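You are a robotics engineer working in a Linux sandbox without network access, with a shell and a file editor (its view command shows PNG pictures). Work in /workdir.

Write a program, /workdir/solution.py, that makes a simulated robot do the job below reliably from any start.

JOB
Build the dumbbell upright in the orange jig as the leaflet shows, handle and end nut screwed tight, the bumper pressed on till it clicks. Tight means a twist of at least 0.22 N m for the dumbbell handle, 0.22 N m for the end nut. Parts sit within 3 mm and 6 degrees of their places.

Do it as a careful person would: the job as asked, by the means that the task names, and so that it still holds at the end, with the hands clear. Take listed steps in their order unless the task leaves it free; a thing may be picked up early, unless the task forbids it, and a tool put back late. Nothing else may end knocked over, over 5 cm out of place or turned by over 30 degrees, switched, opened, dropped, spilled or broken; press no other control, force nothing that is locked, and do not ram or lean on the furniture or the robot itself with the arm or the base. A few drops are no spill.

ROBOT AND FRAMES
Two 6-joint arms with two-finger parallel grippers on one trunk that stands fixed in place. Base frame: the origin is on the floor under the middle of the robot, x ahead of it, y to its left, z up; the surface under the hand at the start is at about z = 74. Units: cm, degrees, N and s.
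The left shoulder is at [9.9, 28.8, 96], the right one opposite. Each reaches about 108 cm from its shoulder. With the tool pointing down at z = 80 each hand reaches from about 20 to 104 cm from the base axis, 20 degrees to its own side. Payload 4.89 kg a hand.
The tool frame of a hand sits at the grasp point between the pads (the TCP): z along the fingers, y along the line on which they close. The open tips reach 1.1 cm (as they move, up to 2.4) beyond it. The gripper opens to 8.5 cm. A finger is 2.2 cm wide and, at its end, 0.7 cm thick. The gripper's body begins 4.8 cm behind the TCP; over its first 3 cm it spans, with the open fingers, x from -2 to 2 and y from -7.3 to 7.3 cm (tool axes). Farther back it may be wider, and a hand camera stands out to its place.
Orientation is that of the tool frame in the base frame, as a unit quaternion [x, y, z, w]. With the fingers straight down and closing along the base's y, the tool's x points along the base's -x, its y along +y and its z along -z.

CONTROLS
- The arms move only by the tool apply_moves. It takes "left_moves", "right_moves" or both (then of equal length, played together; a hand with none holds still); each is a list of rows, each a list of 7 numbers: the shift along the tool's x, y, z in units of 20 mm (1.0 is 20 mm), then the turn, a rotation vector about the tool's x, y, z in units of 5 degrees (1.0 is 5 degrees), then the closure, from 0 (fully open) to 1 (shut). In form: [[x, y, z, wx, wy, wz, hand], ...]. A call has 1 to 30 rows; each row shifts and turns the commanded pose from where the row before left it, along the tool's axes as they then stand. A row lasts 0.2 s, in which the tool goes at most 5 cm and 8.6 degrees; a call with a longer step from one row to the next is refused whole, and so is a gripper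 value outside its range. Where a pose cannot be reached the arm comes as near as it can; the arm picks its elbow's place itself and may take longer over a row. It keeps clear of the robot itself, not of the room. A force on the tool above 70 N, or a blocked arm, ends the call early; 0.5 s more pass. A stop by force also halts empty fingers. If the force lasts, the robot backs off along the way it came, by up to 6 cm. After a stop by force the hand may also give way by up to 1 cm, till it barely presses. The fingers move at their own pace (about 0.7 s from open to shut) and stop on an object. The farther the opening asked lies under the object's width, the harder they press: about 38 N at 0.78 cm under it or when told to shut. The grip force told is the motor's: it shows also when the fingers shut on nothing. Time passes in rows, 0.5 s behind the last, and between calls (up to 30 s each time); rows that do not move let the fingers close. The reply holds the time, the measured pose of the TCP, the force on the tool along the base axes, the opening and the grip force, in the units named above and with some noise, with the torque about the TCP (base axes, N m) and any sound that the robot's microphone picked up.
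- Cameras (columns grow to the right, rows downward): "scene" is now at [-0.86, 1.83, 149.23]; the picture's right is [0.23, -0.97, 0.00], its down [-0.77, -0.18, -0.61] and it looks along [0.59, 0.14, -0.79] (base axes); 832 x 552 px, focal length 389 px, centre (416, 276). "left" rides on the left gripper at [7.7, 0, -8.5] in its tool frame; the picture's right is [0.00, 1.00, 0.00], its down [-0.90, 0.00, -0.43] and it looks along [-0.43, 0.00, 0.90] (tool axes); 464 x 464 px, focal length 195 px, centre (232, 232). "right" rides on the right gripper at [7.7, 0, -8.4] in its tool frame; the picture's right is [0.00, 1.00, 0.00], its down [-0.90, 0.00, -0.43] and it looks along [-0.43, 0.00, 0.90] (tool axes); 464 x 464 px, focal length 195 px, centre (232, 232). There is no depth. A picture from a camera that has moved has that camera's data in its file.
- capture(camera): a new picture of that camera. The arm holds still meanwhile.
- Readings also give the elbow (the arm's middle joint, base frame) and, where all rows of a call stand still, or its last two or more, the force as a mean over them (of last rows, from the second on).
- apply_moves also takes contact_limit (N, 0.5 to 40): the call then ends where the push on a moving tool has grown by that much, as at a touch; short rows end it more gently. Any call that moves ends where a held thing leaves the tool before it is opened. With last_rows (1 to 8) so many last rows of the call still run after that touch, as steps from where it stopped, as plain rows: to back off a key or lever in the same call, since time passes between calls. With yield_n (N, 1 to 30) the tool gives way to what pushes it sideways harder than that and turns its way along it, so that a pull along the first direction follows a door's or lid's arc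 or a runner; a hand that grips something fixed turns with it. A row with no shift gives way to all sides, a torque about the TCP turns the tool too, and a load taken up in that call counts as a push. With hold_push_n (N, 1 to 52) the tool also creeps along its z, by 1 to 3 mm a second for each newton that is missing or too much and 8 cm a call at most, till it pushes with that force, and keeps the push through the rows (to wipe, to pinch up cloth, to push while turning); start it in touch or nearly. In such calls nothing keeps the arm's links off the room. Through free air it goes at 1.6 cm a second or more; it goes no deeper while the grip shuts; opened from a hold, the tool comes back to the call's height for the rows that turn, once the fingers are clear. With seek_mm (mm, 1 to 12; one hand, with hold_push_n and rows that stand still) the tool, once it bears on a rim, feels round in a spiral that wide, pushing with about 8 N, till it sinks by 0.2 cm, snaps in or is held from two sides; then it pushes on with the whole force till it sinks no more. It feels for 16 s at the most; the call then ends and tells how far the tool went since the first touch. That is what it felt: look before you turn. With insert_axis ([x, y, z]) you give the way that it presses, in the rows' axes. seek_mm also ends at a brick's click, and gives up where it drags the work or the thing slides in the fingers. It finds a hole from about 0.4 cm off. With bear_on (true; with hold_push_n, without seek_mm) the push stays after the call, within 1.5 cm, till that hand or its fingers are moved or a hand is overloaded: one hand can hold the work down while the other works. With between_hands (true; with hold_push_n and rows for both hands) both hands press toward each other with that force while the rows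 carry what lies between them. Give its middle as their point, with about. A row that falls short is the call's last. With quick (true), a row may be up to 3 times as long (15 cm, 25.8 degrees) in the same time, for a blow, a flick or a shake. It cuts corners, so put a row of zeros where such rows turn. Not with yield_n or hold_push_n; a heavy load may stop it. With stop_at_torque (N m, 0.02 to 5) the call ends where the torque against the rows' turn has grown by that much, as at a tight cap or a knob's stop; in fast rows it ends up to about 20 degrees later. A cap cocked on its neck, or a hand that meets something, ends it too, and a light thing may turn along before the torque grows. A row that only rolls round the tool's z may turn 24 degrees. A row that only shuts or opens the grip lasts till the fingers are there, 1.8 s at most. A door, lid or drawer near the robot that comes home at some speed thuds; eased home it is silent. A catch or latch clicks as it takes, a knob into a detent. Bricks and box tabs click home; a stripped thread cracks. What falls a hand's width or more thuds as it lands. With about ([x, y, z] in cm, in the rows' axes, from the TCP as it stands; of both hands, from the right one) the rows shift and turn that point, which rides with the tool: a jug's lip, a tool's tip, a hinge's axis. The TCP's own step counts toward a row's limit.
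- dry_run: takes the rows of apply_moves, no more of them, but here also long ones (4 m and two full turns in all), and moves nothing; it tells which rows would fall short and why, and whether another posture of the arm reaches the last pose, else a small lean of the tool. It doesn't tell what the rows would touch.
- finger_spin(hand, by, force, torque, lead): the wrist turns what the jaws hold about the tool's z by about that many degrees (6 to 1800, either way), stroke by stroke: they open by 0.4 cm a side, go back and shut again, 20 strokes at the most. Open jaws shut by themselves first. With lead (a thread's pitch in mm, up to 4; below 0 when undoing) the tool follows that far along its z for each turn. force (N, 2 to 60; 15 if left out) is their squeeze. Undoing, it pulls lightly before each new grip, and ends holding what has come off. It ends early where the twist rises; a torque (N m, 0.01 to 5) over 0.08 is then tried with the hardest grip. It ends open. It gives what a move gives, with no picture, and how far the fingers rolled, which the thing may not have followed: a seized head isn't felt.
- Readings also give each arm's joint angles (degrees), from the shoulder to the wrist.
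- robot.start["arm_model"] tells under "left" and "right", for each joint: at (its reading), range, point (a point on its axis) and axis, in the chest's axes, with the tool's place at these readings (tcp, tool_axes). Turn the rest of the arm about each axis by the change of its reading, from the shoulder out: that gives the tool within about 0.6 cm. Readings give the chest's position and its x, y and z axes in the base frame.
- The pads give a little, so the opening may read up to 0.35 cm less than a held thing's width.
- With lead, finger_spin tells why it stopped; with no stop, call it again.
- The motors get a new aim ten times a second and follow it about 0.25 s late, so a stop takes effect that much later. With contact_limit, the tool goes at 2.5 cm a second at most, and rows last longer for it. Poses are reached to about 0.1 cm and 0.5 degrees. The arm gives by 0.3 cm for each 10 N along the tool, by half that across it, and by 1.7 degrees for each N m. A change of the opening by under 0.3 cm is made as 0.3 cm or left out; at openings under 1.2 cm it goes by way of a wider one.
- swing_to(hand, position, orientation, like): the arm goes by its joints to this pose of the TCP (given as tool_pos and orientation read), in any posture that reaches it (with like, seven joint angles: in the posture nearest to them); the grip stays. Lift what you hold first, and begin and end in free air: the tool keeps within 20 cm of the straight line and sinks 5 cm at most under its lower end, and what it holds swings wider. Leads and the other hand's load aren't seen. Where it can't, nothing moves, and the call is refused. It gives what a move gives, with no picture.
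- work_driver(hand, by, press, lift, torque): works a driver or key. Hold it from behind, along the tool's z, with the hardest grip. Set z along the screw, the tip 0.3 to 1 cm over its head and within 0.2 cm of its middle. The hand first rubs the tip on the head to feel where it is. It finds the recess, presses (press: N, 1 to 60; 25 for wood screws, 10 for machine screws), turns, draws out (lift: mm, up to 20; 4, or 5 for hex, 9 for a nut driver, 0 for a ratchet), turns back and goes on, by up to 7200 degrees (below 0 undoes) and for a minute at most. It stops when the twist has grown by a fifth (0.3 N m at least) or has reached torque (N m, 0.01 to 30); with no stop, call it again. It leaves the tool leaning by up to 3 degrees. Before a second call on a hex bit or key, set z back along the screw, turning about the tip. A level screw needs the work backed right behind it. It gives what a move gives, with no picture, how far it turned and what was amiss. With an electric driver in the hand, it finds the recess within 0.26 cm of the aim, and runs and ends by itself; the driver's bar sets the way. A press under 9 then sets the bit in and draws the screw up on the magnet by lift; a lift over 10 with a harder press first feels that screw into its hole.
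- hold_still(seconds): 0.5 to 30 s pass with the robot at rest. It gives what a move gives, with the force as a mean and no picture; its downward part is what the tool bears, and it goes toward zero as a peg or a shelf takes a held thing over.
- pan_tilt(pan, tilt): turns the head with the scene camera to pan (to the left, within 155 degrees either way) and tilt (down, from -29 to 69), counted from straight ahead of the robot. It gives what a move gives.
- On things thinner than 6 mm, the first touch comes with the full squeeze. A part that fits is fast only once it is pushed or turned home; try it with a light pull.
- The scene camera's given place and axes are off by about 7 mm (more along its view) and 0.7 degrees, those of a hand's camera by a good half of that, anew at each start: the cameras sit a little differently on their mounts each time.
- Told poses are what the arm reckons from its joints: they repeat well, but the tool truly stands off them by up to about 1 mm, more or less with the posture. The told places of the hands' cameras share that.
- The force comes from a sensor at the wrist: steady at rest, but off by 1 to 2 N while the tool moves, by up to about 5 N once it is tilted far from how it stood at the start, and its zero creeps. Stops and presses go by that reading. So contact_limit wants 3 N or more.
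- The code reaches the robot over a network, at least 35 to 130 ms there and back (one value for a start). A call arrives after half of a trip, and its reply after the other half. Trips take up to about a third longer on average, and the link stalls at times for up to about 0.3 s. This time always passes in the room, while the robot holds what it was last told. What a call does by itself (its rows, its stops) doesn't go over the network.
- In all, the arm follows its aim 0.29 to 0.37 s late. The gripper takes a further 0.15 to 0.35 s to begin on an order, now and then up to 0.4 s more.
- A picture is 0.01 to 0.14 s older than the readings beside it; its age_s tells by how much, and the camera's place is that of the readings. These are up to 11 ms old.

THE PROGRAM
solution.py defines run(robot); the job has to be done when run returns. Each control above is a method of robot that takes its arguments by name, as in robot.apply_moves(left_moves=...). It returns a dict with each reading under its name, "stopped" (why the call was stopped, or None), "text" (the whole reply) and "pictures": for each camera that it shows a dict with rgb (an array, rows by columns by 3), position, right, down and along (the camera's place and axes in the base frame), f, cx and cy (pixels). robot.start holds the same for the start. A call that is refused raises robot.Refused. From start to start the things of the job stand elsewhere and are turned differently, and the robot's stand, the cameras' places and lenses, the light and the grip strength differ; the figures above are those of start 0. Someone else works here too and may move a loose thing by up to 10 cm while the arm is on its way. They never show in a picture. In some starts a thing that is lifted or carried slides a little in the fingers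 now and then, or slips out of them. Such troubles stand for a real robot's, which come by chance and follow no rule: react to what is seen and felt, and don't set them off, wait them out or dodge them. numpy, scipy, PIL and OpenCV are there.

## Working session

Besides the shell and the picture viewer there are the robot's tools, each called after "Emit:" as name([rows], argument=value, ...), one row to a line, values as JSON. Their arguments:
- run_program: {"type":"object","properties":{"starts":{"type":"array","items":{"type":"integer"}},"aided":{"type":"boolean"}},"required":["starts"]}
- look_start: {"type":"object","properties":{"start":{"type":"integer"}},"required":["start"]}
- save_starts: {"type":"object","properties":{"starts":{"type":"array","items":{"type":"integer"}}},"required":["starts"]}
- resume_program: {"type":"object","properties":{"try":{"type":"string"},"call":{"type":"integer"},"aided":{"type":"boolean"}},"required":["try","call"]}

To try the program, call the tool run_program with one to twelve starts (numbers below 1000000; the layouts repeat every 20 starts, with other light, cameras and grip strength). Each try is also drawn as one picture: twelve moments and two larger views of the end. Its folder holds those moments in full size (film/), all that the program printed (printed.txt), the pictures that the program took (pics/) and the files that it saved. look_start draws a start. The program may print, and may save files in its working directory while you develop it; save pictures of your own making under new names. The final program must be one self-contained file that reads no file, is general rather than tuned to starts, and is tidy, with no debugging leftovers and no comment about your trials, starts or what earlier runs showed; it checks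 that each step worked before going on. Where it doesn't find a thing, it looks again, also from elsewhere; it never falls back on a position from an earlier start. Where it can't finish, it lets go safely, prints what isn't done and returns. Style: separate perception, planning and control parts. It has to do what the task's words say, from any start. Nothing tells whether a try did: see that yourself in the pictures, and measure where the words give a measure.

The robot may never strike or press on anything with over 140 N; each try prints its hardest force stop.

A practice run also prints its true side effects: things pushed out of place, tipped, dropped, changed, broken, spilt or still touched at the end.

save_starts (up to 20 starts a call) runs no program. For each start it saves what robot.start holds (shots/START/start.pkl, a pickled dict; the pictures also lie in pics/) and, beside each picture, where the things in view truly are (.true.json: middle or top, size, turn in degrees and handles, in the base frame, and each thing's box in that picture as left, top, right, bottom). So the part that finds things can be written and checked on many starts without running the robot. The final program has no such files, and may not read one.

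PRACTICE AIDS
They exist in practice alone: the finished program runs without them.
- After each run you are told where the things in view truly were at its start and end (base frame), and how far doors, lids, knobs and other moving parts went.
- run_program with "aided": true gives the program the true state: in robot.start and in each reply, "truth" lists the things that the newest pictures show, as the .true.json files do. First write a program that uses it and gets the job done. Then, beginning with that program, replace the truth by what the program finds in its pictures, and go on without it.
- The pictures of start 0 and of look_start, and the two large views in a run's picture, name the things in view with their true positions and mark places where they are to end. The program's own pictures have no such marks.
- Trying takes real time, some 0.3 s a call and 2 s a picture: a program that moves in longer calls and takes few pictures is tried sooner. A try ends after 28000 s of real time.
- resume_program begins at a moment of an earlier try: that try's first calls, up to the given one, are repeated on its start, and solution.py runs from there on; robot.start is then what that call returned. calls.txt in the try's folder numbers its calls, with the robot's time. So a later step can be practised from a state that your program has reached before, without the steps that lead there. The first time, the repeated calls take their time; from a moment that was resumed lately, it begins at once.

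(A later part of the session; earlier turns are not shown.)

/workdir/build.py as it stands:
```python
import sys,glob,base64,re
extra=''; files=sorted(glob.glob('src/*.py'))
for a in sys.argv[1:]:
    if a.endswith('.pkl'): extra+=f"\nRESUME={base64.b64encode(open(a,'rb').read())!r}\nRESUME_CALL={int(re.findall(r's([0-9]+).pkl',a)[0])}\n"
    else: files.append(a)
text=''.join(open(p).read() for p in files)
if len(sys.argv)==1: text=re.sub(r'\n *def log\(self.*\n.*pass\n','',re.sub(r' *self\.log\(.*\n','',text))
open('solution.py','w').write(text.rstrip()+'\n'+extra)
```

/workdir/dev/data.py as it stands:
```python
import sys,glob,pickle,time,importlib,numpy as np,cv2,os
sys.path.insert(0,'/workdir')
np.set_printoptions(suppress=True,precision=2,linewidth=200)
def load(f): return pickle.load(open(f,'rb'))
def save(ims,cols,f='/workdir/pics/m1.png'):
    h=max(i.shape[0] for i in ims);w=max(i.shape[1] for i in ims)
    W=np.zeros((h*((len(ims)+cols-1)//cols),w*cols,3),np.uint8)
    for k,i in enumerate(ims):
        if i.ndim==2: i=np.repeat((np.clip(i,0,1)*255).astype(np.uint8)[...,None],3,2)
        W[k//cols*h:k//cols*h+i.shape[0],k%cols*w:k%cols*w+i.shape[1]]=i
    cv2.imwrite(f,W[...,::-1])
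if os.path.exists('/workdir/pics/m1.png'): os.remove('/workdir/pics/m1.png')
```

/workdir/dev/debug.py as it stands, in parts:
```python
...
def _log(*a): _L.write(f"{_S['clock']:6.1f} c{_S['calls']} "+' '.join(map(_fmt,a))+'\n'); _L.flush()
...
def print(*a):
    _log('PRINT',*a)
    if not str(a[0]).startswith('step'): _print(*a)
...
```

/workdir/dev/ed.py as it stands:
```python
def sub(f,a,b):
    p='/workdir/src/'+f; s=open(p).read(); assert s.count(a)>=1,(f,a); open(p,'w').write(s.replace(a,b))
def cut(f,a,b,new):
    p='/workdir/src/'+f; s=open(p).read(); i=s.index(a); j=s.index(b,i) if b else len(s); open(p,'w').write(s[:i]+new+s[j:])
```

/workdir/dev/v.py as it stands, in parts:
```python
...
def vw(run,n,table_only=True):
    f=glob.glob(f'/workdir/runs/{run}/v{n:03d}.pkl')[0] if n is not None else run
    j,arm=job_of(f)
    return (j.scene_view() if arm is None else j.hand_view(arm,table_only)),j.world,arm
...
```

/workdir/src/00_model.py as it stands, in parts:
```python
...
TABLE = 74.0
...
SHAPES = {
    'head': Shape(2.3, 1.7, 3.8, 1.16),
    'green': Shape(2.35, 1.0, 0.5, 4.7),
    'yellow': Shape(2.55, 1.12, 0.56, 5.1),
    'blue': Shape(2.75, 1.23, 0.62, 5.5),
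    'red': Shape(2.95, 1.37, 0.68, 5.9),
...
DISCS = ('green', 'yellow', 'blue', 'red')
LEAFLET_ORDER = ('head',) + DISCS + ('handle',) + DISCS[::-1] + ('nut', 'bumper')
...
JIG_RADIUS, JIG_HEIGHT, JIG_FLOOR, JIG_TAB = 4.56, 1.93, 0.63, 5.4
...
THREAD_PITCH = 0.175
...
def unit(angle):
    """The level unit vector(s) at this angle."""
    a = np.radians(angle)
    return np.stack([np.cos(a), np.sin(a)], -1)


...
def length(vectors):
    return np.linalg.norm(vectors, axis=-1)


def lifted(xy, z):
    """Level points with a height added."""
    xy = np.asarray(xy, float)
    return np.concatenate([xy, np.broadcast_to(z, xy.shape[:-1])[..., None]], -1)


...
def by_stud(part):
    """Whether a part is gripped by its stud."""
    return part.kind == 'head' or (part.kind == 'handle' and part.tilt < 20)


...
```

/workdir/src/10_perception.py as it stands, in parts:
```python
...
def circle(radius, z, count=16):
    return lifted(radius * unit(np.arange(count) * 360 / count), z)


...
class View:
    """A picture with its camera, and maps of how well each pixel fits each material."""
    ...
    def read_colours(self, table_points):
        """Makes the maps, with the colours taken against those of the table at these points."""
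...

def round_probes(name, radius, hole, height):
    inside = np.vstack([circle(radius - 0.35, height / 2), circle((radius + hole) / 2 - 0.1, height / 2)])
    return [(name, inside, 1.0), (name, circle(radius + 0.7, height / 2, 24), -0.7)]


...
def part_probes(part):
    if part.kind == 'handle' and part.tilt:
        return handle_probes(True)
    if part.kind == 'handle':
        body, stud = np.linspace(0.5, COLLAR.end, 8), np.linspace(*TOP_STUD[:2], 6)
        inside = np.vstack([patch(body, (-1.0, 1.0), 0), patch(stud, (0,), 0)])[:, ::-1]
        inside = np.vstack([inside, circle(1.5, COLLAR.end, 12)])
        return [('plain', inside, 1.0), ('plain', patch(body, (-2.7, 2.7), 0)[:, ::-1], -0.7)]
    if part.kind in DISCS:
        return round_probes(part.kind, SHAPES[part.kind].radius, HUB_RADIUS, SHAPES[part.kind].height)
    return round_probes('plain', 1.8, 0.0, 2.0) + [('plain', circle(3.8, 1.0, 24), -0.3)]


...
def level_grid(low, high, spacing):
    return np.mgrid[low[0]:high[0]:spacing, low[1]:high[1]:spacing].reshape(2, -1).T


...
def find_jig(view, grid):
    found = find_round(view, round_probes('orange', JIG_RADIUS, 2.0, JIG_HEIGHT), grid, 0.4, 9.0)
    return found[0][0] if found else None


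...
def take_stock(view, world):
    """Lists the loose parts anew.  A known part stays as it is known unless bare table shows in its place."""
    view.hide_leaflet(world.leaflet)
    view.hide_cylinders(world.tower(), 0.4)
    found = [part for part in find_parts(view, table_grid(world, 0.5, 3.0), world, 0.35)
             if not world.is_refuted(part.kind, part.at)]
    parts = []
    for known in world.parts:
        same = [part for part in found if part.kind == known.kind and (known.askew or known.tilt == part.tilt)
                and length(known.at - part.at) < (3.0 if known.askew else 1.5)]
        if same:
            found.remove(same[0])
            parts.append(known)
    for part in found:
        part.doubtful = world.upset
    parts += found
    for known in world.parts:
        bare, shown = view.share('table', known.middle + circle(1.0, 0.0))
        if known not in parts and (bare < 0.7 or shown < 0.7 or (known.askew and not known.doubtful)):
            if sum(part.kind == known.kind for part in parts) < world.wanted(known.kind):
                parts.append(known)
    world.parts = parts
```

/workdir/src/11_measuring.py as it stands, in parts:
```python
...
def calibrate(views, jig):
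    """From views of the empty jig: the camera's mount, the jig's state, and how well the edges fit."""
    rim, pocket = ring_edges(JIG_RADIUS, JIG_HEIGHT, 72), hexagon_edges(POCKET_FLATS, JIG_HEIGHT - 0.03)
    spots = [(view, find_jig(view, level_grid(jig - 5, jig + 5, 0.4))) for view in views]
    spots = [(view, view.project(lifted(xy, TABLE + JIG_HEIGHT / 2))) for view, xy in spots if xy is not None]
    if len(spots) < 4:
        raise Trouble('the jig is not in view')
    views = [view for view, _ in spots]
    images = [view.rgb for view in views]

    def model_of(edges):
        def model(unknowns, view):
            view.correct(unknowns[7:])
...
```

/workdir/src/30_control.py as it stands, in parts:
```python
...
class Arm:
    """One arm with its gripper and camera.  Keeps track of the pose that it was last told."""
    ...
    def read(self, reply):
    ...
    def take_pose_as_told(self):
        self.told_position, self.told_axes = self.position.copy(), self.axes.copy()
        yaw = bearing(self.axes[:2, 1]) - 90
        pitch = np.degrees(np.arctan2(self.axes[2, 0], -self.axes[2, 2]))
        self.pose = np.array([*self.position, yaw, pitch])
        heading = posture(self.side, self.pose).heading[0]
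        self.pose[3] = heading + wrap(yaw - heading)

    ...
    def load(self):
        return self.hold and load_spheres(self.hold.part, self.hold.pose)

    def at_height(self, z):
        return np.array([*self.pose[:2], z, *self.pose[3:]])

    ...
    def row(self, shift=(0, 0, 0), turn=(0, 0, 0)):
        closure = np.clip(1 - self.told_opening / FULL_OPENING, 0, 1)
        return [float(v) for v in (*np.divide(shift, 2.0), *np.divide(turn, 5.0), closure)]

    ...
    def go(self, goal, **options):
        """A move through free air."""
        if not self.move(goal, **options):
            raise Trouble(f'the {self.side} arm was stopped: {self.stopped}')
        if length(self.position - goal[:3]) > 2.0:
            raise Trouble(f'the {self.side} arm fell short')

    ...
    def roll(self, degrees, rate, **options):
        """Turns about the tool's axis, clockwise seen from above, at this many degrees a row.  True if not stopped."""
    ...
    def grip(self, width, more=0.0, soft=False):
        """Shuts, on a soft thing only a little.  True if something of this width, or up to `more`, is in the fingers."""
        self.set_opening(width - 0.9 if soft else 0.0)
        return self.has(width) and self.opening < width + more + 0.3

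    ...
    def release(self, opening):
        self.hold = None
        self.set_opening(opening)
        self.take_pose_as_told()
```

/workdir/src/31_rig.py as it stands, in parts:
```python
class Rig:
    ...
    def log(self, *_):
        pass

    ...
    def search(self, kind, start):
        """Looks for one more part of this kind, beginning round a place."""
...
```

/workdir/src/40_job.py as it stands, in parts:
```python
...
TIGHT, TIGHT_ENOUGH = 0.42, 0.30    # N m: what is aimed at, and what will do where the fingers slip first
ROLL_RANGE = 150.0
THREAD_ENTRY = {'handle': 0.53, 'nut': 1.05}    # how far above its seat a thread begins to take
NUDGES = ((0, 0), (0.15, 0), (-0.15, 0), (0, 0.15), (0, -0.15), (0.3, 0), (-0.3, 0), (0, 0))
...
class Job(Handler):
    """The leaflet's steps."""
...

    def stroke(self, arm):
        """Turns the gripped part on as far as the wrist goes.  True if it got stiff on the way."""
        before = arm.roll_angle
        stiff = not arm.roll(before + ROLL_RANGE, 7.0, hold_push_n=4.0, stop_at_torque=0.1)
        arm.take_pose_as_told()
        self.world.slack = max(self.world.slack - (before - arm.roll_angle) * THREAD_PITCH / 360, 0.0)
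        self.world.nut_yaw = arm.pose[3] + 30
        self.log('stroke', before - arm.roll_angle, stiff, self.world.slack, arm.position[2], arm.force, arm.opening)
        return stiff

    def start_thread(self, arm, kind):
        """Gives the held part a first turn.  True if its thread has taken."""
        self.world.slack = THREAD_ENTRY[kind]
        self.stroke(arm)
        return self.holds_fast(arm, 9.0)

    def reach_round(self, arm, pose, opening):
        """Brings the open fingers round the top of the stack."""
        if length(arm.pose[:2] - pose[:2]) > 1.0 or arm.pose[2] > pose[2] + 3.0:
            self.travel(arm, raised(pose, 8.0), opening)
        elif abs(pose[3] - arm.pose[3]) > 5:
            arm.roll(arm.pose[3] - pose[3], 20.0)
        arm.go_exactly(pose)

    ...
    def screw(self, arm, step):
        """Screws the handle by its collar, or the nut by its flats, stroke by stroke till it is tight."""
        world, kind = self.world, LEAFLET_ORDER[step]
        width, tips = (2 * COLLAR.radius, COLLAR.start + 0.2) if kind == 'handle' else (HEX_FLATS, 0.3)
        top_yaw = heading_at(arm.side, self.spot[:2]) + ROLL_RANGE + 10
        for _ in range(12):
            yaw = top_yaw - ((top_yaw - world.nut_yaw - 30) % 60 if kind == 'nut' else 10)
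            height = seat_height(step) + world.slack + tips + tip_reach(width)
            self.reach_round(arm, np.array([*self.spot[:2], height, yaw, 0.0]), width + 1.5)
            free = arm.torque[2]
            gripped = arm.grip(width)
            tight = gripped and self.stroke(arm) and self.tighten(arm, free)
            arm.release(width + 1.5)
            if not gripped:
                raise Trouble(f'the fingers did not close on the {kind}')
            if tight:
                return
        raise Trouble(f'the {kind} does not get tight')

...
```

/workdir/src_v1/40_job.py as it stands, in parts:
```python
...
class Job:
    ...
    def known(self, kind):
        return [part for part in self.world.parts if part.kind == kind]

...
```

View /workdir/runs/024_start53/film.png

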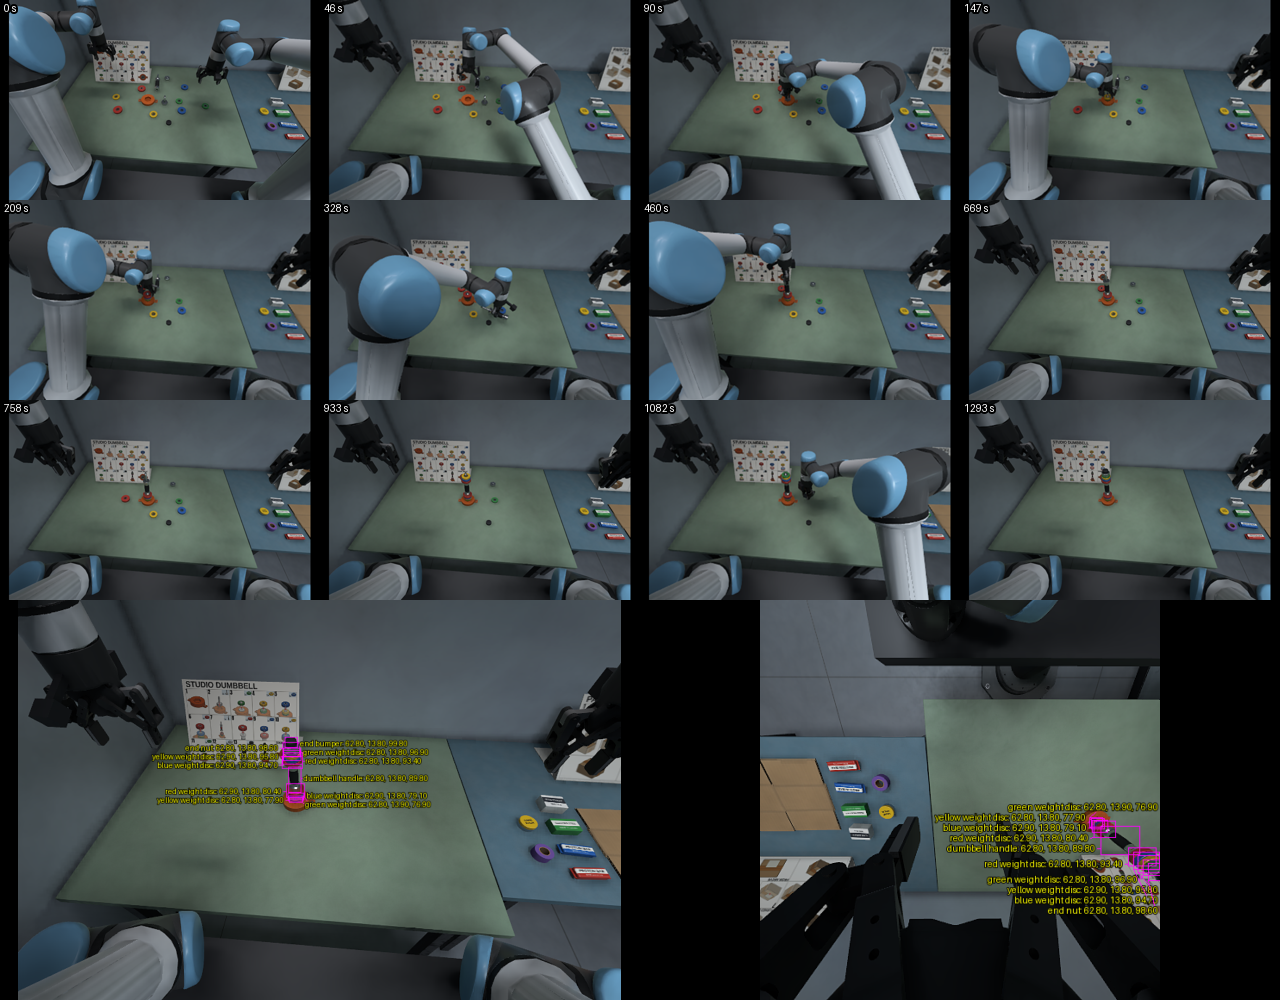

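```bash
cd /workdir && cat > solution.py <<'E'
def run(robot):
    def show(t,r): print(t,r.get('clock'),r['left_tool_pos'],r['left_ft_torque'],r['left_force'],r['left_opening'],r['left_joint angles'][-1],r.get('stopped'))
    show('start',robot.start)
    show('13',robot.apply_moves(left_moves=[[0,0,0,0,0,1.4,1]]*12,hold_push_n=4.0,stop_at_torque=0.1))
    for mode in ('push','nopush','push_still','slow'):
        show('open',robot.apply_moves(left_moves=[[0,0,0,0,0,0,1-5.3/8.5]]))
        show('back',robot.apply_moves(left_moves=[[0,0,0,0,0,-3,1-5.3/8.5]]*5))
        show('grip',robot.apply_moves(left_moves=[[0,0,0,0,0,0,1]]))
        rows=[[0,0,0,0,0,1.4,1]]*10; k=dict(hold_push_n=4.0)
        if mode=='nopush': k={}
        if mode=='push_still': rows=[[0,0,0,0,0,0,1]]*2+rows
        if mode=='slow': rows=[[0,0,0,0,0,0.3,1]]*4+rows[1:]
        show(mode,robot.apply_moves(left_moves=rows,stop_at_torque=0.1,**k))
    show('open',robot.apply_moves(left_moves=[[0,0,0,0,0,0,1-5.3/8.5]]))
    show('back',robot.apply_moves(left_moves=[[0,0,0,0,0,-3,1-5.3/8.5]]*2))
    show('grip',robot.apply_moves(left_moves=[[0,0,0,0,0,0,1]]))
    for i in range(14): show('undo',robot.apply_moves(left_moves=[[0,0,0,0,0,-0.5,1]]))
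    show('open',robot.apply_moves(left_moves=[[0,0,0,0,0,0,1-5.3/8.5]]))
E
```

```text
(no output)
```

Emit:
resume_program(try="024_start53", call=226)

```text
start 53: the program ran to its end; ended at 519 s after 35 calls; force stops 0; side effects: none; picture: runs/025_start53/film.png
truly, at the start (base frame, cm): studded head middle [61.4, 2.3, 77.8], turned 61.0 degrees; green weight disc middle [63.8, -7.7, 74.5], turned -117.0 degrees; yellow weight disc middle [51.4, 8.8, 74.5], turned 43.0 degrees; blue weight disc middle [78.0, -12.0, 74.6], turned -138.0 degrees; red weight disc middle [73.7, 20.0, 74.7], turned -91.0 degrees; red weight disc middle [53.0, 32.3, 74.7], turned -137.0 degrees; blue weight disc middle [55.9, -9.3, 74.6], turned 77.0 degrees; yellow weight disc middle [64.1, 36.5, 74.5], turned -172.0 degrees; green weight disc middle [61.0, -25.3, 74.5], turned 71.0 degrees; dumbbell handle middle [81.1, 8.8, 75.9], turned -19.0 degrees; end nut middle [86.9, 1.6, 75.2], turned 9.0 degrees; end bumper middle [46.1, -1.1, 74.6], turned -46.0 degrees; leaflet middle [89.2, 36.2, 87.3], turned -89.0 degrees
truly, at the end (base frame, cm): studded head middle [62.8, 13.8, 78.4], turned 89.0 degrees; green weight disc middle [63.8, -7.7, 74.5], turned -117.0 degrees; yellow weight disc middle [51.4, 8.8, 74.5], turned 43.0 degrees; blue weight disc middle [62.9, 13.7, 79.1], turned -112.0 degrees; red weight disc middle [73.7, 20.0, 74.7], turned -91.0 degrees; red weight disc middle [62.9, 13.8, 80.4], turned -156.0 degrees; blue weight disc middle [55.9, -9.3, 74.6], turned 77.0 degrees; yellow weight disc middle [62.9, 13.8, 77.9], turned 165.0 degrees; green weight disc middle [62.9, 13.8, 76.9], turned 98.0 degrees; dumbbell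 handle middle [62.8, 13.8, 89.9], turned 157.0 degrees; end nut middle [80.1, -3.0, 75.2], turned -39.0 degrees; end bumper middle [46.1, -1.1, 74.6], turned -46.0 degrees; leaflet middle [89.2, 36.2, 87.3], turned -89.0 degrees
, 93.85] [-0.05, 0.02, -0.05] [0.3, 0.7, 4.2] 5.32 -63.5 None
grip 477.3 [62.82, 13.77, 93.86] [-0.04, 0.17, -0.03] [-0.6, 0.7, 5.4] 3.88 -63.5 None
nopush 480.4 [62.8, 13.78, 93.82] [0.0, 0.05, 0.03] [-0.5, 0.4, 3.3] 3.88 -133.4 None
open 482.0 [62.8, 13.78, 93.82] [-0.02, -0.04, -0.01] [-0.3, 0.2, -0.8] 5.32 -133.5 None
back 483.7 [62.83, 13.81, 93.85] [0.09, -0.05, -0.04] [-0.2, -1.4, 5.5] 5.32 -58.8 None
grip 485.6 [62.83, 13.76, 93.86] [0.07, 0.08, -0.03] [-0.8, -0.1, 5.4] 3.88 -58.5 None
push_still 489.6 [62.82, 13.77, 93.82] [0.05, 0.04, 0.04] [-1.1, 0.1, 3.4] 3.88 -128.4 None
open 491.5 [62.81, 13.77, 93.82] [0.06, -0.04, -0.01] [-0.4, -0.4, -1.4] 5.32 -128.4 None
back 493.2 [62.86, 13.79, 93.85] [0.08, -0.02, -0.02] [0.1, -0.7, 5.1] 5.32 -53.6 None
grip 495.2 [62.84, 13.77, 93.86] [0.01, 0.02, -0.03] [-0.9, 0.3, 5.7] 3.88 -53.4 None
slow 499.3 [62.81, 13.77, 93.82] [-0.03, -0.04, 0.03] [-1.5, 0.8, 5.6] 3.88 -122.6 None
open 501.3 [62.79, 13.77, 93.83] [-0.08, -0.07, -0.01] [-0.5, 0.5, -0.9] 5.32 -122.6 None
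back 502.4 [62.87, 13.75, 93.83] [0.03, -0.01, -0.05] [-0.6, 0.0, 5.4] 5.32 -92.4 None
grip 503.7 [62.81, 13.77, 93.84] [0.01, 0.19, -0.03] [-1.1, 0.2, 5.2] 3.88 -92.4 None
undo 504.7 [62.83, 13.76, 93.84] [0.01, 0.08, -0.06] [-1.0, 0.5, 4.9] 3.88 -90.1 None
undo 505.6 [62.84, 13.76, 93.84] [-0.03, 0.05, -0.04] [-1.2, 0.8, 5.1] 3.88 -87.7 None
undo 506.5 [62.85, 13.76, 93.84] [0.06, 0.0, -0.03] [-1.6, 0.3, 5.1] 3.88 -85.1 None
undo 507.6 [62.85, 13.75, 93.84] [0.06, 0.0, -0.04] [-1.6, 0.2, 5.2] 3.88 -82.7 None
undo 508.5 [62.82, 13.78, 93.85] [0.05, 0.04, -0.05] [-1.1, 0.0, 4.9] 3.88 -80.0 None
undo 509.4 [62.84, 13.76, 93.85] [0.05, -0.01, -0.05] [-1.4, 0.2, 5.1] 3.88 -77.8 None
undo 510.4 [62.85, 13.76, 93.85] [0.06, -0.03, -0.04] [-1.7, 0.1, 5.6] 3.88 -75.1 None
undo 511.3 [62.84, 13.76, 93.85] [0.04, -0.02, -0.04] [-1.7, 0.3, 5.4] 3.88 -72.6 None
undo 512.2 [62.8, 13.79, 93.85] [0.05, -0.11, -0.05] [-0.1, -1.6, 4.9] 3.88 -70.0 None
undo 513.1 [62.85, 13.76, 93.85] [0.02, 0.05, -0.04] [-1.1, 0.2, 5.4] 3.88 -67.5 None
undo 514.1 [62.85, 13.76, 93.85] [0.01, 0.01, -0.04] [-1.3, 0.5, 5.7] 3.88 -65.2 None
undo 515.0 [62.84, 13.76, 93.85] [0.04, 0.07, -0.04] [-0.7, 0.3, 5.1] 3.88 -62.7 None
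undo 515.9 [62.86, 13.76, 93.85] [0.03, 0.02, -0.04] [-1.5, 0.3, 5.3] 3.88 -60.0 None
undo 516.8 [62.85, 13.77, 93.86] [0.11, 0.04, -0.03] [-0.6, -0.5, 5.4] 3.88 -57.5 None
open 518.6 [62.84, 13.77, 93.86] [0.11, -0.08, 0.0] [-0.5, -0.7, -1.1] 5.28 -57.5 None
```

```bash
cd /workdir && head -20 runs/025_start53/printed.txt; ls runs/025_start53 runs/025_start53/film
```

```text
start 459.8 [62.86, 13.81, 93.88] [0.04, 0.01, 0.03] [-1.1, 0.2, 3.4] 3.84 -59.5 None
13 463.0 [62.86, 13.81, 93.84] [0.09, -0.02, 0.03] [-1.4, -0.2, 3.4] 3.84 -143.6 None
open 464.7 [62.85, 13.81, 93.84] [0.05, -0.08, 0.0] [-0.6, -0.4, -1.0] 5.28 -143.6 None
back 466.5 [62.86, 13.81, 93.85] [0.01, -0.03, -0.05] [-0.6, 0.3, 3.3] 5.28 -68.7 None
grip 468.4 [62.84, 13.81, 93.85] [0.02, 0.07, -0.01] [-0.6, 0.1, 3.5] 3.88 -68.7 None
push 472.3 [62.83, 13.79, 93.82] [0.01, -0.05, 0.04] [-1.0, 0.2, 3.1] 3.88 -138.2 None
open 474.1 [62.82, 13.79, 93.82] [0.02, -0.11, 0.0] [-0.7, -0.1, -1.1] 5.32 -138.2 None
back 475.8 [62.83, 13.78, 93.85] [-0.05, 0.02, -0.05] [0.3, 0.7, 4.2] 5.32 -63.5 None
grip 477.3 [62.82, 13.77, 93.86] [-0.04, 0.17, -0.03] [-0.6, 0.7, 5.4] 3.88 -63.5 None
nopush 480.4 [62.8, 13.78, 93.82] [0.0, 0.05, 0.03] [-0.5, 0.4, 3.3] 3.88 -133.4 None
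open 482.0 [62.8, 13.78, 93.82] [-0.02, -0.04, -0.01] [-0.3, 0.2, -0.8] 5.32 -133.5 None
back 483.7 [62.83, 13.81, 93.85] [0.09, -0.05, -0.04] [-0.2, -1.4, 5.5] 5.32 -58.8 None
grip 485.6 [62.83, 13.76, 93.86] [0.07, 0.08, -0.03] [-0.8, -0.1, 5.4] 3.88 -58.5 None
push_still 489.6 [62.82, 13.77, 93.82] [0.05, 0.04, 0.04] [-1.1, 0.1, 3.4] 3.88 -128.4 None
open 491.5 [62.81, 13.77, 93.82] [0.06, -0.04, -0.01] [-0.4, -0.4, -1.4] 5.32 -128.4 None
back 493.2 [62.86, 13.79, 93.85] [0.08, -0.02, -0.02] [0.1, -0.7, 5.1] 5.32 -53.6 None
grip 495.2 [62.84, 13.77, 93.86] [0.01, 0.02, -0.03] [-0.9, 0.3, 5.7] 3.88 -53.4 None
slow 499.3 [62.81, 13.77, 93.82] [-0.03, -0.04, 0.03] [-1.5, 0.8, 5.6] 3.88 -122.6 None
open 501.3 [62.79, 13.77, 93.83] [-0.08, -0.07, -0.01] [-0.5, 0.5, -0.9] 5.32 -122.6 None
back 502.4 [62.87, 13.75, 93.83] [0.03, -0.01, -0.05] [-0.6, 0.0, 5.4] 5.32 -92.4 None
runs/025_start53:
calls.txt
film
film.png
printed.txt
solution.py

runs/025_start53/film:
00_0s.png
01_26s.png
02_54s.png
03_80s.png
04_111s.png
05_138s.png
06_167s.png
07_209s.png
08_268s.png
09_346s.png
10_431s.png
11_519s.png
```

```bash
cd /workdir && cat > /tmp/b.py <<'E'
import glob,re,json,numpy as np
np.set_printoptions(precision=2,suppress=True,linewidth=200)
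K={'gre':'green','yel':'yellow','blu':'blue','red':'red','hea':'head','nut':'nut','bum':'bumper','han':'handle'}
import sys; sys.path.insert(0,'dev')
from v import *
rows=[]
for d in sorted(glob.glob('/workdir/runs/02[24]_*')):
    n=int(d.split('start')[1]); L=open(d+'/log.txt').read()
    T=json.load(open(f'/workdir/shots/{n%20}/pics/000_scene.true.json'))['things']
    P=[(k,np.array(s.split(),float)) for k,s in re.findall(r'(\w{3})\[([^\]]*)\]',re.search(r'  parts (.*)',L).group(1))]
    jig=np.array(re.search(r'cal \[([^\]]*)\]',L).group(1).split(),float)
    fs=sorted(glob.glob(d+'/v00*.pkl')); sj=[load(f)['world']['jig'] for f in fs[:3]]; sj=[j for j in sj if j is not None][0]
    E={}
    for k,xy in P:
        c=[np.array(t['centre'][:2])-(unit(t['yaw'])*2.27 if k=='han' else 0) for t in T if K[k] in t['name'].split()]
        if c:
            e=min((xy-q for q in c),key=length)
            if length(e)<4: E.setdefault('disc' if K[k] in DISCS else k,[]).append(e)
    m=np.mean(E['disc'],0); print(n,'disc',m,'spread',np.abs(np.array(E['disc'])-m).max(0),'jig',sj-jig-m,*[f"{k}{E[k][0]-m}" for k in('hea','nut','bum','han') if k in E]); rows.append([*m,*(sj-jig-m)])
print(np.mean(rows,0),np.std(rows,0))
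E
dev/py /tmp/b.py
```

```text
40 disc [2.46 0.89] spread [0.74 0.61] jig [0.9  0.47] hea[0.04 0.11] nut[ 0.74 -0.09] bum[-0.56 -0.19] han[-0.23 -0.37]
41 disc [-0.64 -0.12] spread [0.16 0.52] jig [ 1.23 -0.03] hea[ 0.04 -0.38] nut[ 0.24 -0.08] bum[-0.66  0.12] han[-0.16  0.14]
42 disc [ 1.22 -0.34] spread [0.57 0.44] jig [0.64 0.23] hea[0.28 0.24] nut[-0.02  0.34] bum[-1.13 -0.16] han[ 1.13 -0.96]
44 disc [0.92 1.56] spread [0.67 0.44] jig [0.53 0.03] hea[ 0.37 -0.26] nut[-0.63  0.34] bum[-0.92 -0.56] han[-0.02 -0.35]
46 disc [-0.75  0.1 ] spread [0.35 0.1 ] jig [0.82 0.12] hea[-0.15 -0.8 ] nut[0.25 0.  ] bum[-0.85 -0.  ] han[ 0.53 -0.03]
47 disc [0.58 0.42] spread [0.42 0.38] jig [0.88 0.4 ] hea[0.22 0.37] nut[0.72 0.28] bum[-0.58  0.48] han[0.03 0.24]
48 disc [-0.49  0.22] spread [0.29 0.22] jig [0.68 0.43] hea[-0.31 -0.22] nut[0.49 0.08] bum[-0.01  0.38] han[1.03 0.04]
49 disc [-0.15  1.49] spread [0.25 0.41] jig [0.8  0.21] hea[ 0.15 -0.19] nut[-0.05  0.01] bum[-0.45  0.41] han[ 0.59 -0.13]
50 disc [0.77 0.58] spread [0.42 0.32] jig [1.17 0.35] hea[-0.08 -0.17] nut[ 0.12 -0.18] bum[-0.58  0.02] han[ 1.29 -0.02]
51 disc [1.79 0.55] spread [0.51 0.45] jig [0.99 0.36] hea[0.11 0.35] nut[ 0.91 -0.15] bum[-0.49 -0.15] han[ 1.07 -0.71]
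52 disc [ 0.93 -0.75] spread [0.32 0.25] jig [0.54 0.35] hea[0.07 0.15] nut[ 0.07 -0.15] bum[-0.32  0.15] han[-0.82 -0.39]
53 disc [ 1.29 -0.4 ] spread [0.61 0.9 ] jig [0.93 0.39] hea[ 0.01 -0.1 ] nut[ 0.71 -0.3 ] bum[-0.89 -0.4 ] han[ 1.56 -0.74]
54 disc [-0.81 -0.69] spread [0.59 0.31] jig [0.41 0.01] hea[ 0.21 -0.11] nut[0.21 0.19] bum[-0.19  0.19] han[ 1.55 -0.24]
55 disc [-2.15 -0.84] spread [0.35 0.86] jig [0.16 0.01] hea[0.35 0.14] nut[0.55 0.34] bum[-0.05  0.14] han[1.15 0.67]
56 disc [ 0.   -0.04] spread [0.4  0.64] jig [0.81 0.37] hea[0.7  0.14] nut[ 0.8  -0.66] bum[-0.6   0.34] han[ 1.33 -0.3 ]
57 disc [0.12 0.46] spread [0.17 0.16] jig [0.91 0.04] hea[-0.12  0.04] nut[0.17 0.04] bum[-0.62 -0.16] han[ 0.47 -0.9 ]
58 disc [2.75 1.65] spread [0.65 0.85] jig [ 1.08 -0.06] hea[-0.25 -0.05] nut[ 0.75 -0.95] bum[-0.95 -0.65] han[ 0.75 -1.19]
59 disc [0.89 0.76] spread [0.31 0.34] jig [0.6 0.2] hea[ 0.21 -0.16] nut[0.01 0.04] bum[-0.59 -0.16] han[-0.12  0.06]
63 disc [ 1.71 -1.2 ] spread [0.61 0.2 ] jig [1.  0.2] hea[-0.41  0.3 ] nut[ 1.09 -0.6 ] bum[-0.71  0.2 ] han[ 0.63 -1.  ]
65 disc [ 0.4  -0.07] spread [0.4  0.57] jig [0.03 0.02] hea[ 0.2  -0.53] nut[0.1  0.07] bum[-0.8   0.47] han[ 0.63 -0.23]
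[0.54 0.21 0.76 0.21] [1.16 0.79 0.3  0.17]
```

```bash
cd /workdir && cat > /tmp/e.py <<'E'
from ed import *
sub('10_perception.py','''def round_probes(name, radius, hole, height):
    inside = np.vstack([circle(radius - 0.35, height / 2), circle((radius + hole) / 2 - 0.1, height / 2)])
    return [(name, inside, 1.0), (name, circle(radius + 0.7, height / 2, 24), -0.7)]
''','''def round_probes(name, radius, hole, z):
    inside = np.vstack([circle(radius - 0.35, z), circle((radius + hole) / 2 - 0.1, z)])
    return [(name, inside, 1.0), (name, circle(radius + 0.7, z, 24), -0.7)]
''')
sub('10_perception.py','HUB_RADIUS, SHAPES[part.kind].height)\n    return round_probes(\'plain\', 1.8, 0.0, 2.0)','HUB_RADIUS, SHAPES[part.kind].middle)\n    return round_probes(\'plain\', 1.8, 0.0, 1.0)')
sub('11_measuring.py','TABLE + JIG_HEIGHT / 2','TABLE + JIG_HEIGHT')
sub('10_perception.py',"(3.0 if known.askew else 1.5)","(3.0 if known.askew or known.tilt else 2.3)")
cut('40_job.py','    def stroke(self, arm):','    def start_thread','''    def stroke(self, arm, free):
        """Turns the gripped part on as far as the wrist goes.  True if the twist over `free` rose on the way."""
        for end in (0.0, -ROLL_RANGE):
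            before = arm.roll_angle
            if before > end + 5:
                stopped = not arm.roll(before - end, 7.0, hold_push_n=4.0, stop_at_torque=STIFF)
                arm.take_pose_as_told()
                self.world.slack = max(self.world.slack - (before - arm.roll_angle) * THREAD_PITCH / 360, 0.0)
                self.world.nut_yaw = arm.pose[3] + 30
                self.log('stroke', before - arm.roll_angle, stopped, self.world.slack, arm.position[2], arm.force, arm.torque[2] - free, arm.opening)
                if stopped or arm.torque[2] - free > 1.5 * STIFF:
                    return True
        return False

''')
sub('40_job.py','''        self.stroke(arm)
        return self.holds_fast''','''        self.stroke(arm, arm.torque[2])
        return self.holds_fast''')
sub('40_job.py','self.stroke(arm) and self.tighten','self.stroke(arm, free) and self.tighten')
sub('40_job.py','ROLL_RANGE = 150.0\n','STIFF = 0.1                         # N m: the rise of the twist at which quick turning ends\nROLL_RANGE = 150.0\n')
sub('40_job.py','''        """Brings the open fingers round the top of the stack."""''','''        """Brings the open fingers round the top of the stack.  They turn back with the palm clear of the stud."""''')
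sub('40_job.py','''            arm.roll(arm.pose[3] - pose[3], 20.0)
''','''            arm.go(arm.at_height(max(arm.pose[2], pose[2] + 0.8)))
            arm.roll(arm.pose[3] - pose[3], 20.0)
''')
sub('40_job.py','COLLAR.start + 0.2)','COLLAR.start + 0.3)')
E
dev/py /tmp/e.py && cat > /tmp/c.py <<'E'
from v import *
for n in (50,53,55,58,63):
    d=f'024_start{n}'; v,w,_=vw(d,2,False); sj=w.jig.copy()
    o=load(f'/workdir/runs/{d}/v001.pkl'); sv=View(o['P'],np.zeros(6),0); sv.read_colours(lifted(level_grid((40,-25),(85,35),1.),TABLE)); nj=find_jig(sv,level_grid(sj-6,sj+6,.5))
    views=[vw(d,i,False)[0] for i in range(2,11)]
    m,j,q=calibrate(views,nj); print(n,'scene',sj,nj,'cal',m,j[:4],round(q,2))
    os.system(f"grep -m1 'cal ' /workdir/runs/{d}/log.txt | cut -c1-130")
E
dev/py /tmp/c.py
```

```text
  55.9 c42   cal [62.8  13.79] 90.18 [(array([ 0.25,  0.3 ,  0.63,  0.32, -0.16, -0.01]), array([ 0.  ,  0.  , -0.04])), (array([ 
  58.0 c42   cal [62.79 13.84] 90.17 [(array([ 0.34, -0.12,  0.14,  0.25,  0.28,  0.06]), array([0.  , 0.  , 0.03])), (array([ 0.1
  54.8 c43   cal [57.81 18.79] 89.93 [(array([ 0.07, -0.46,  0.57, -0.19, -0.24,  0.31]), array([0.  , 0.  , 0.02])), (array([ 0.2
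  55.5 c42   cal [67.79 -1.23] 89.89 [(array([-0.31, -0.05,  0.11,  0.04, -0.07, -0.05]), array([ 0.  ,  0.  , -0.09])), (array([ 
  53.9 c42   cal [67.75  3.83] 89.76 [(array([-0.04, -0.  , -1.28, -0.05, -0.34, -0.75]), array([0.  , 0.  , 0.08])), (array([-0.5
50 scene [64.74 14.72] [63.74 14.57] cal [ 0.25  0.3   0.63  0.32 -0.16 -0.01] [62.8  13.79 74.04 30.18] 0.93
53 scene [65.01 13.83] [64.09 13.71] cal [ 0.34 -0.12  0.14  0.25  0.28  0.06] [62.79 13.84 73.97 30.17] 0.95
55 scene [55.82 17.97] [55.12 17.77] cal [ 0.07 -0.46  0.57 -0.19 -0.24  0.31] [57.82 18.79 73.98 29.93] 0.95
58 scene [71.62  0.36] [70.63  0.36] cal [-0.31 -0.05  0.11  0.04 -0.07 -0.05] [67.79 -1.23 74.09 29.89] 0.92
63 scene [70.46  2.83] [69.47  2.84] cal [-0.04 -0.   -1.28 -0.05 -0.34 -0.75] [67.75  3.83 73.92 29.76] 0.91
```

```bash
cd /workdir && grep -n 'take handle\|take nut\|twists' runs/024_start55/log.txt | cut -c1-120; cat > solution.py <<'E'
def run(robot):
    S='left' if robot.start['left_opening']<4.2 and robot.start['left_tool_pos'][2]<105 else 'right'
    def mv(t,rows,**k):
        r=robot.apply_moves(**{S+'_moves':rows},**k); print(t,r[S+'_tool_pos'][2],r[S+'_ft_torque'][2],r[S+'_force'][2],r[S+'_joint angles'][-1],(r.get('stopped') or '')[:60],[l for l in r['text'].split('\n') if l.startswith('heard')])
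    o=1-5.5/8.5
    mv('open',[[0,0,0,0,0,0,o]])
    mv('back',[[0,0,-.3,0,0,0,o]]+[[0,0,0,0,0,-3,o]]*4+[[0,0,.3,0,0,0,o]])
    mv('grip',[[0,0,0,0,0,0,1]])
    mv('stroke',[[0,0,0,0,0,1.4,1]]*6,hold_push_n=4.0,stop_at_torque=0.1)
    mv('open',[[0,0,0,0,0,0,o]])
    mv('grip',[[0,0,0,0,0,0,1]])
    for i in range(12): mv('undo',[[0,0,0,0,0,-0.3,1]])
    mv('open',[[0,0,0,0,0,0,o]])
E
```

```text
69: 185.5 c114 take handle [47.96 -4.26] right [48.63 -3.76 76.79 37.   45.  ] 5.40 4.68
77: 219.9 c130 take handle [49.   -2.68] left [49.   -2.68 88.4  36.38  0.  ] 5.40 13.45
88: 316.6 c163 twists [0.22 0.4  0.41 0.48]
128: 443.7 c234 take nut [51.93  9.99] left [51.93  9.99 76.41 43.2   0.  ] 5.70 2.05
143: 618.4 c297 twists [0.31 0.42 0.45]
```

Emit:
resume_program(try="024_start55", call=163)

```text
start 55: the program ran to its end; ended at 337 s after 19 calls; force stops 0; side effects: none; picture: runs/026_start55/film.png
truly, at the start (base frame, cm): studded head middle [67.2, 18.9, 77.8], turned 95.0 degrees; green weight disc middle [72.7, 6.3, 74.5], turned -126.0 degrees; yellow weight disc middle [65.9, 59.4, 74.5], turned 46.0 degrees; blue weight disc middle [62.7, 4.9, 74.6], turned -49.0 degrees; red weight disc middle [50.1, 36.8, 74.7], turned -26.0 degrees; red weight disc middle [62.0, 34.8, 74.7], turned 155.0 degrees; blue weight disc middle [64.6, -15.5, 74.6], turned 137.0 degrees; yellow weight disc middle [44.2, 60.5, 74.5], turned -128.0 degrees; green weight disc middle [75.3, -14.1, 74.5], turned 49.0 degrees; dumbbell handle middle [48.9, -3.7, 75.9], turned 33.0 degrees; end nut middle [51.9, 10.0, 75.2], turned -166.0 degrees; end bumper middle [48.6, 22.0, 74.6], turned 27.0 degrees; leaflet middle [83.3, 36.3, 87.3], turned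 -89.0 degrees
truly, at the end (base frame, cm): studded head middle [57.8, 18.8, 78.4], turned 94.0 degrees; green weight disc middle [72.7, 6.3, 74.5], turned -126.0 degrees; yellow weight disc middle [65.9, 59.4, 74.5], turned 46.0 degrees; blue weight disc middle [62.7, 4.9, 74.6], turned -49.0 degrees; red weight disc middle [57.8, 18.9, 80.4], turned -43.0 degrees; red weight disc middle [62.0, 34.8, 74.7], turned 155.0 degrees; blue weight disc middle [57.8, 18.9, 79.1], turned 164.0 degrees; yellow weight disc middle [57.8, 18.9, 77.9], turned -178.0 degrees; green weight disc middle [57.8, 18.9, 76.9], turned 81.0 degrees; dumbbell handle middle [57.8, 18.8, 89.8], turned -51.0 degrees; end nut middle [51.9, 10.0, 75.2], turned -166.0 degrees; end bumper middle [48.6, 22.0, 74.6], turned 27.0 degrees; leaflet middle [83.3, 36.3, 87.3], turned -89.0 degrees
open 94.02 -0.03 0.9 -54.7  []
back 94.02 0.0 0.5 5.7  []
grip 94.04 0.01 0.5 5.5  []
stroke 94.04 -0.09 0.2 4.9 stopped in row 2 (left hand): the torque grew by the amount  []
open 94.04 0.0 0.3 4.9  []
grip 94.04 0.0 0.4 4.9  []
undo 94.04 -0.12 1.0 6.4  []
undo 94.04 -0.09 0.9 7.8  []
undo 94.04 -0.43 0.6 8.9  []
undo 94.04 -0.39 0.5 10.5  []
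undo 94.04 -0.34 1.3 11.9  []
undo 94.04 -0.28 1.3 13.5  []
undo 94.04 -0.26 1.1 15.1  []
undo 94.04 -0.19 0.5 16.8  []
undo 94.04 -0.19 0.5 18.1  []
undo 94.04 -0.18 0.7 19.7  []
undo 94.04 -0.12 0.9 21.4  []
undo 94.04 -0.08 0.6 22.9  []
open 94.04 0.01 0.8 22.9  []
```

Emit:
resume_program(try="024_start55", call=297)

```text
start 55: the program ran to its end; ended at 632 s after 19 calls; force stops 0; side effects: none; picture: runs/027_start55/film.png
truly, at the start (base frame, cm): studded head middle [67.2, 18.9, 77.8], turned 95.0 degrees; green weight disc middle [72.7, 6.3, 74.5], turned -126.0 degrees; yellow weight disc middle [65.9, 59.4, 74.5], turned 46.0 degrees; blue weight disc middle [62.7, 4.9, 74.6], turned -49.0 degrees; red weight disc middle [50.1, 36.8, 74.7], turned -26.0 degrees; red weight disc middle [62.0, 34.8, 74.7], turned 155.0 degrees; blue weight disc middle [64.6, -15.5, 74.6], turned 137.0 degrees; yellow weight disc middle [44.2, 60.5, 74.5], turned -128.0 degrees; green weight disc middle [75.3, -14.1, 74.5], turned 49.0 degrees; dumbbell handle middle [48.9, -3.7, 75.9], turned 33.0 degrees; end nut middle [51.9, 10.0, 75.2], turned -166.0 degrees; end bumper middle [48.6, 22.0, 74.6], turned 27.0 degrees; leaflet middle [83.3, 36.3, 87.3], turned -89.0 degrees
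truly, at the end (base frame, cm): studded head middle [53.1, 27.9, 77.0], turned -31.0 degrees; green weight disc middle [72.7, 6.3, 74.5], turned -126.0 degrees; yellow weight disc middle [65.2, 60.6, 74.5], turned 42.0 degrees; blue weight disc middle [61.8, 29.3, 74.6], turned 124.0 degrees; red weight disc middle [54.3, 29.5, 76.9], turned 144.0 degrees; red weight disc middle [52.7, 34.2, 74.7], turned 125.0 degrees; blue weight disc middle [53.5, 28.4, 77.0], turned -38.0 degrees; yellow weight disc middle [52.8, 27.5, 77.1], turned -40.0 degrees; green weight disc middle [52.2, 26.6, 77.2], turned -27.0 degrees; dumbbell handle middle [59.9, 37.0, 76.2], turned 146.0 degrees; end nut middle [50.5, 11.4, 75.2], turned -166.0 degrees; end bumper middle [48.6, 22.0, 74.6], turned 27.0 degrees; leaflet middle [83.3, 36.3, 87.3], turned -89.0 degrees
open 78.2 0.0 0.0 -57.3  []
back 78.25 0.02 0.3 2.7  []
grip 78.38 0.0 4.9 2.6  []
stroke 78.38 0.03 3.9 -39.4  []
open 78.23 0.0 0.2 -39.6  []
grip 78.4 0.02 4.3 -39.5  []
undo 78.41 0.0 3.4 -37.9  []
undo 78.41 -0.02 3.0 -36.3  []
undo 78.41 -0.01 3.0 -34.8  []
undo 78.42 -0.01 3.8 -33.5  []
undo 78.42 -0.02 3.6 -31.8  []
undo 78.42 0.0 3.9 -30.5  []
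undo 78.41 -0.01 2.9 -28.9  []
undo 78.41 -0.01 3.1 -27.2  []
undo 78.41 -0.01 2.5 -26.2  []
undo 78.42 -0.03 3.4 -24.4  []
undo 78.42 0.0 3.2 -22.8  []
undo 78.42 -0.01 3.4 -21.6  []
open 78.28 0.0 0.5 -21.3  []
```

```bash
cd /workdir && cat > dev/exp_slip.py <<'E'


# lets carried parts go at random moments of the real job, to exercise the recovery
_play=Arm.play; _X={'rng':None,'n':0}
def _p(a,rows,**k):
    if _X['rng'] is None: _X['rng']=np.random.default_rng(int(abs(a.robot.start['left_tool_pos'][0])*100)+SEED)
    rng=_X['rng']
    if a.hold and not k and any(any(r[:6]) for r in rows) and _X['n']<MOST and not _X.get('off'):
        kind=a.hold.part.kind; high=max(a.position[2],a.told_position[2])-(14 if kind=='handle' and a.hold.part.tilt==0 else 0)>84
        if rng.random()<RATE.get(kind,RATE['disc'])*(1 if high else .15)*min(len(rows),5)/5:
            n=int(rng.integers(1,len(rows)+1)); _X['n']+=1
            _play(a,rows[:n]); hold,a.hold=a.hold,None; t=a.told_opening; a.told_opening=a.opening+(1.2 if not by_stud(hold.part) else 1.5)
            _play(a,[a.row()]); _log('PRINT','DROP',kind,a.position,'from jig',length(a.position[:2]-_S['job'].world.jig)); a.told_opening=t; a.hold=hold
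            return _play(a,[a.row()])
    return _play(a,rows,**k)
Arm.play=_p
_ex=Job.examine
def _e(j,sought,**k):
    _ex(j,sought,**k); T=_S['truth']; T=T['things'] if isinstance(T,dict) else T or []
    _log('  truth',*[(t['name'][:9],t['centre'],t['tilt']) for t in T if length(np.array(t['centre'][:2])-sought.at)<5 and (t['tilt'] or length(np.array(t['centre'][:2])-j.world.jig)>.5)])
Job.examine=_e
_sc=Job.screw
def _s(j,arm,step):
    _sc(j,arm,step)
    if UNDO and LEAFLET_ORDER[step]=='nut':
        f=arm.torque[2]; arm.grip(4.0); T=[]
        for _ in range(10): arm.roll(-1.5,2.); T.append(arm.torque[2]-f)
        _log('PRINT','UNDO',np.array(T)); j.world.nut_yaw=arm.pose[3]+30; arm.release(5.5); _sc(j,arm,step)
Job.screw=_s
SEED=0; MOST=4; UNDO=True; RATE={'disc':.07,'head':.2,'handle':.15,'nut':.2,'bumper':.2}
E
python build.py dev/debug.py dev/exp_slip.py && python -c "import ast;ast.parse(open('solution.py').read())"
cat > dev/sum3.py <<'E'
import sys,glob,re
for d in sorted(glob.glob('/workdir/runs/'+sys.argv[1]+'*')):
    L=open(d+'/log.txt').read().split('\n'); print('==',d[-12:],L[-2][:7])
    for l in L:
        if re.search(r'PRINT|  ! |stack None|pull False|found|set_right|make_room|search| truth \(',l) and not re.search('sank and bears|heard: snap|heard: thud|slipped out',l):
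            print(' ',re.sub(r'np.float64|array','',l[7:])[:170].replace('stopped in row','row').replace(' hand)',')'))
E
```

```text
(no output)
```

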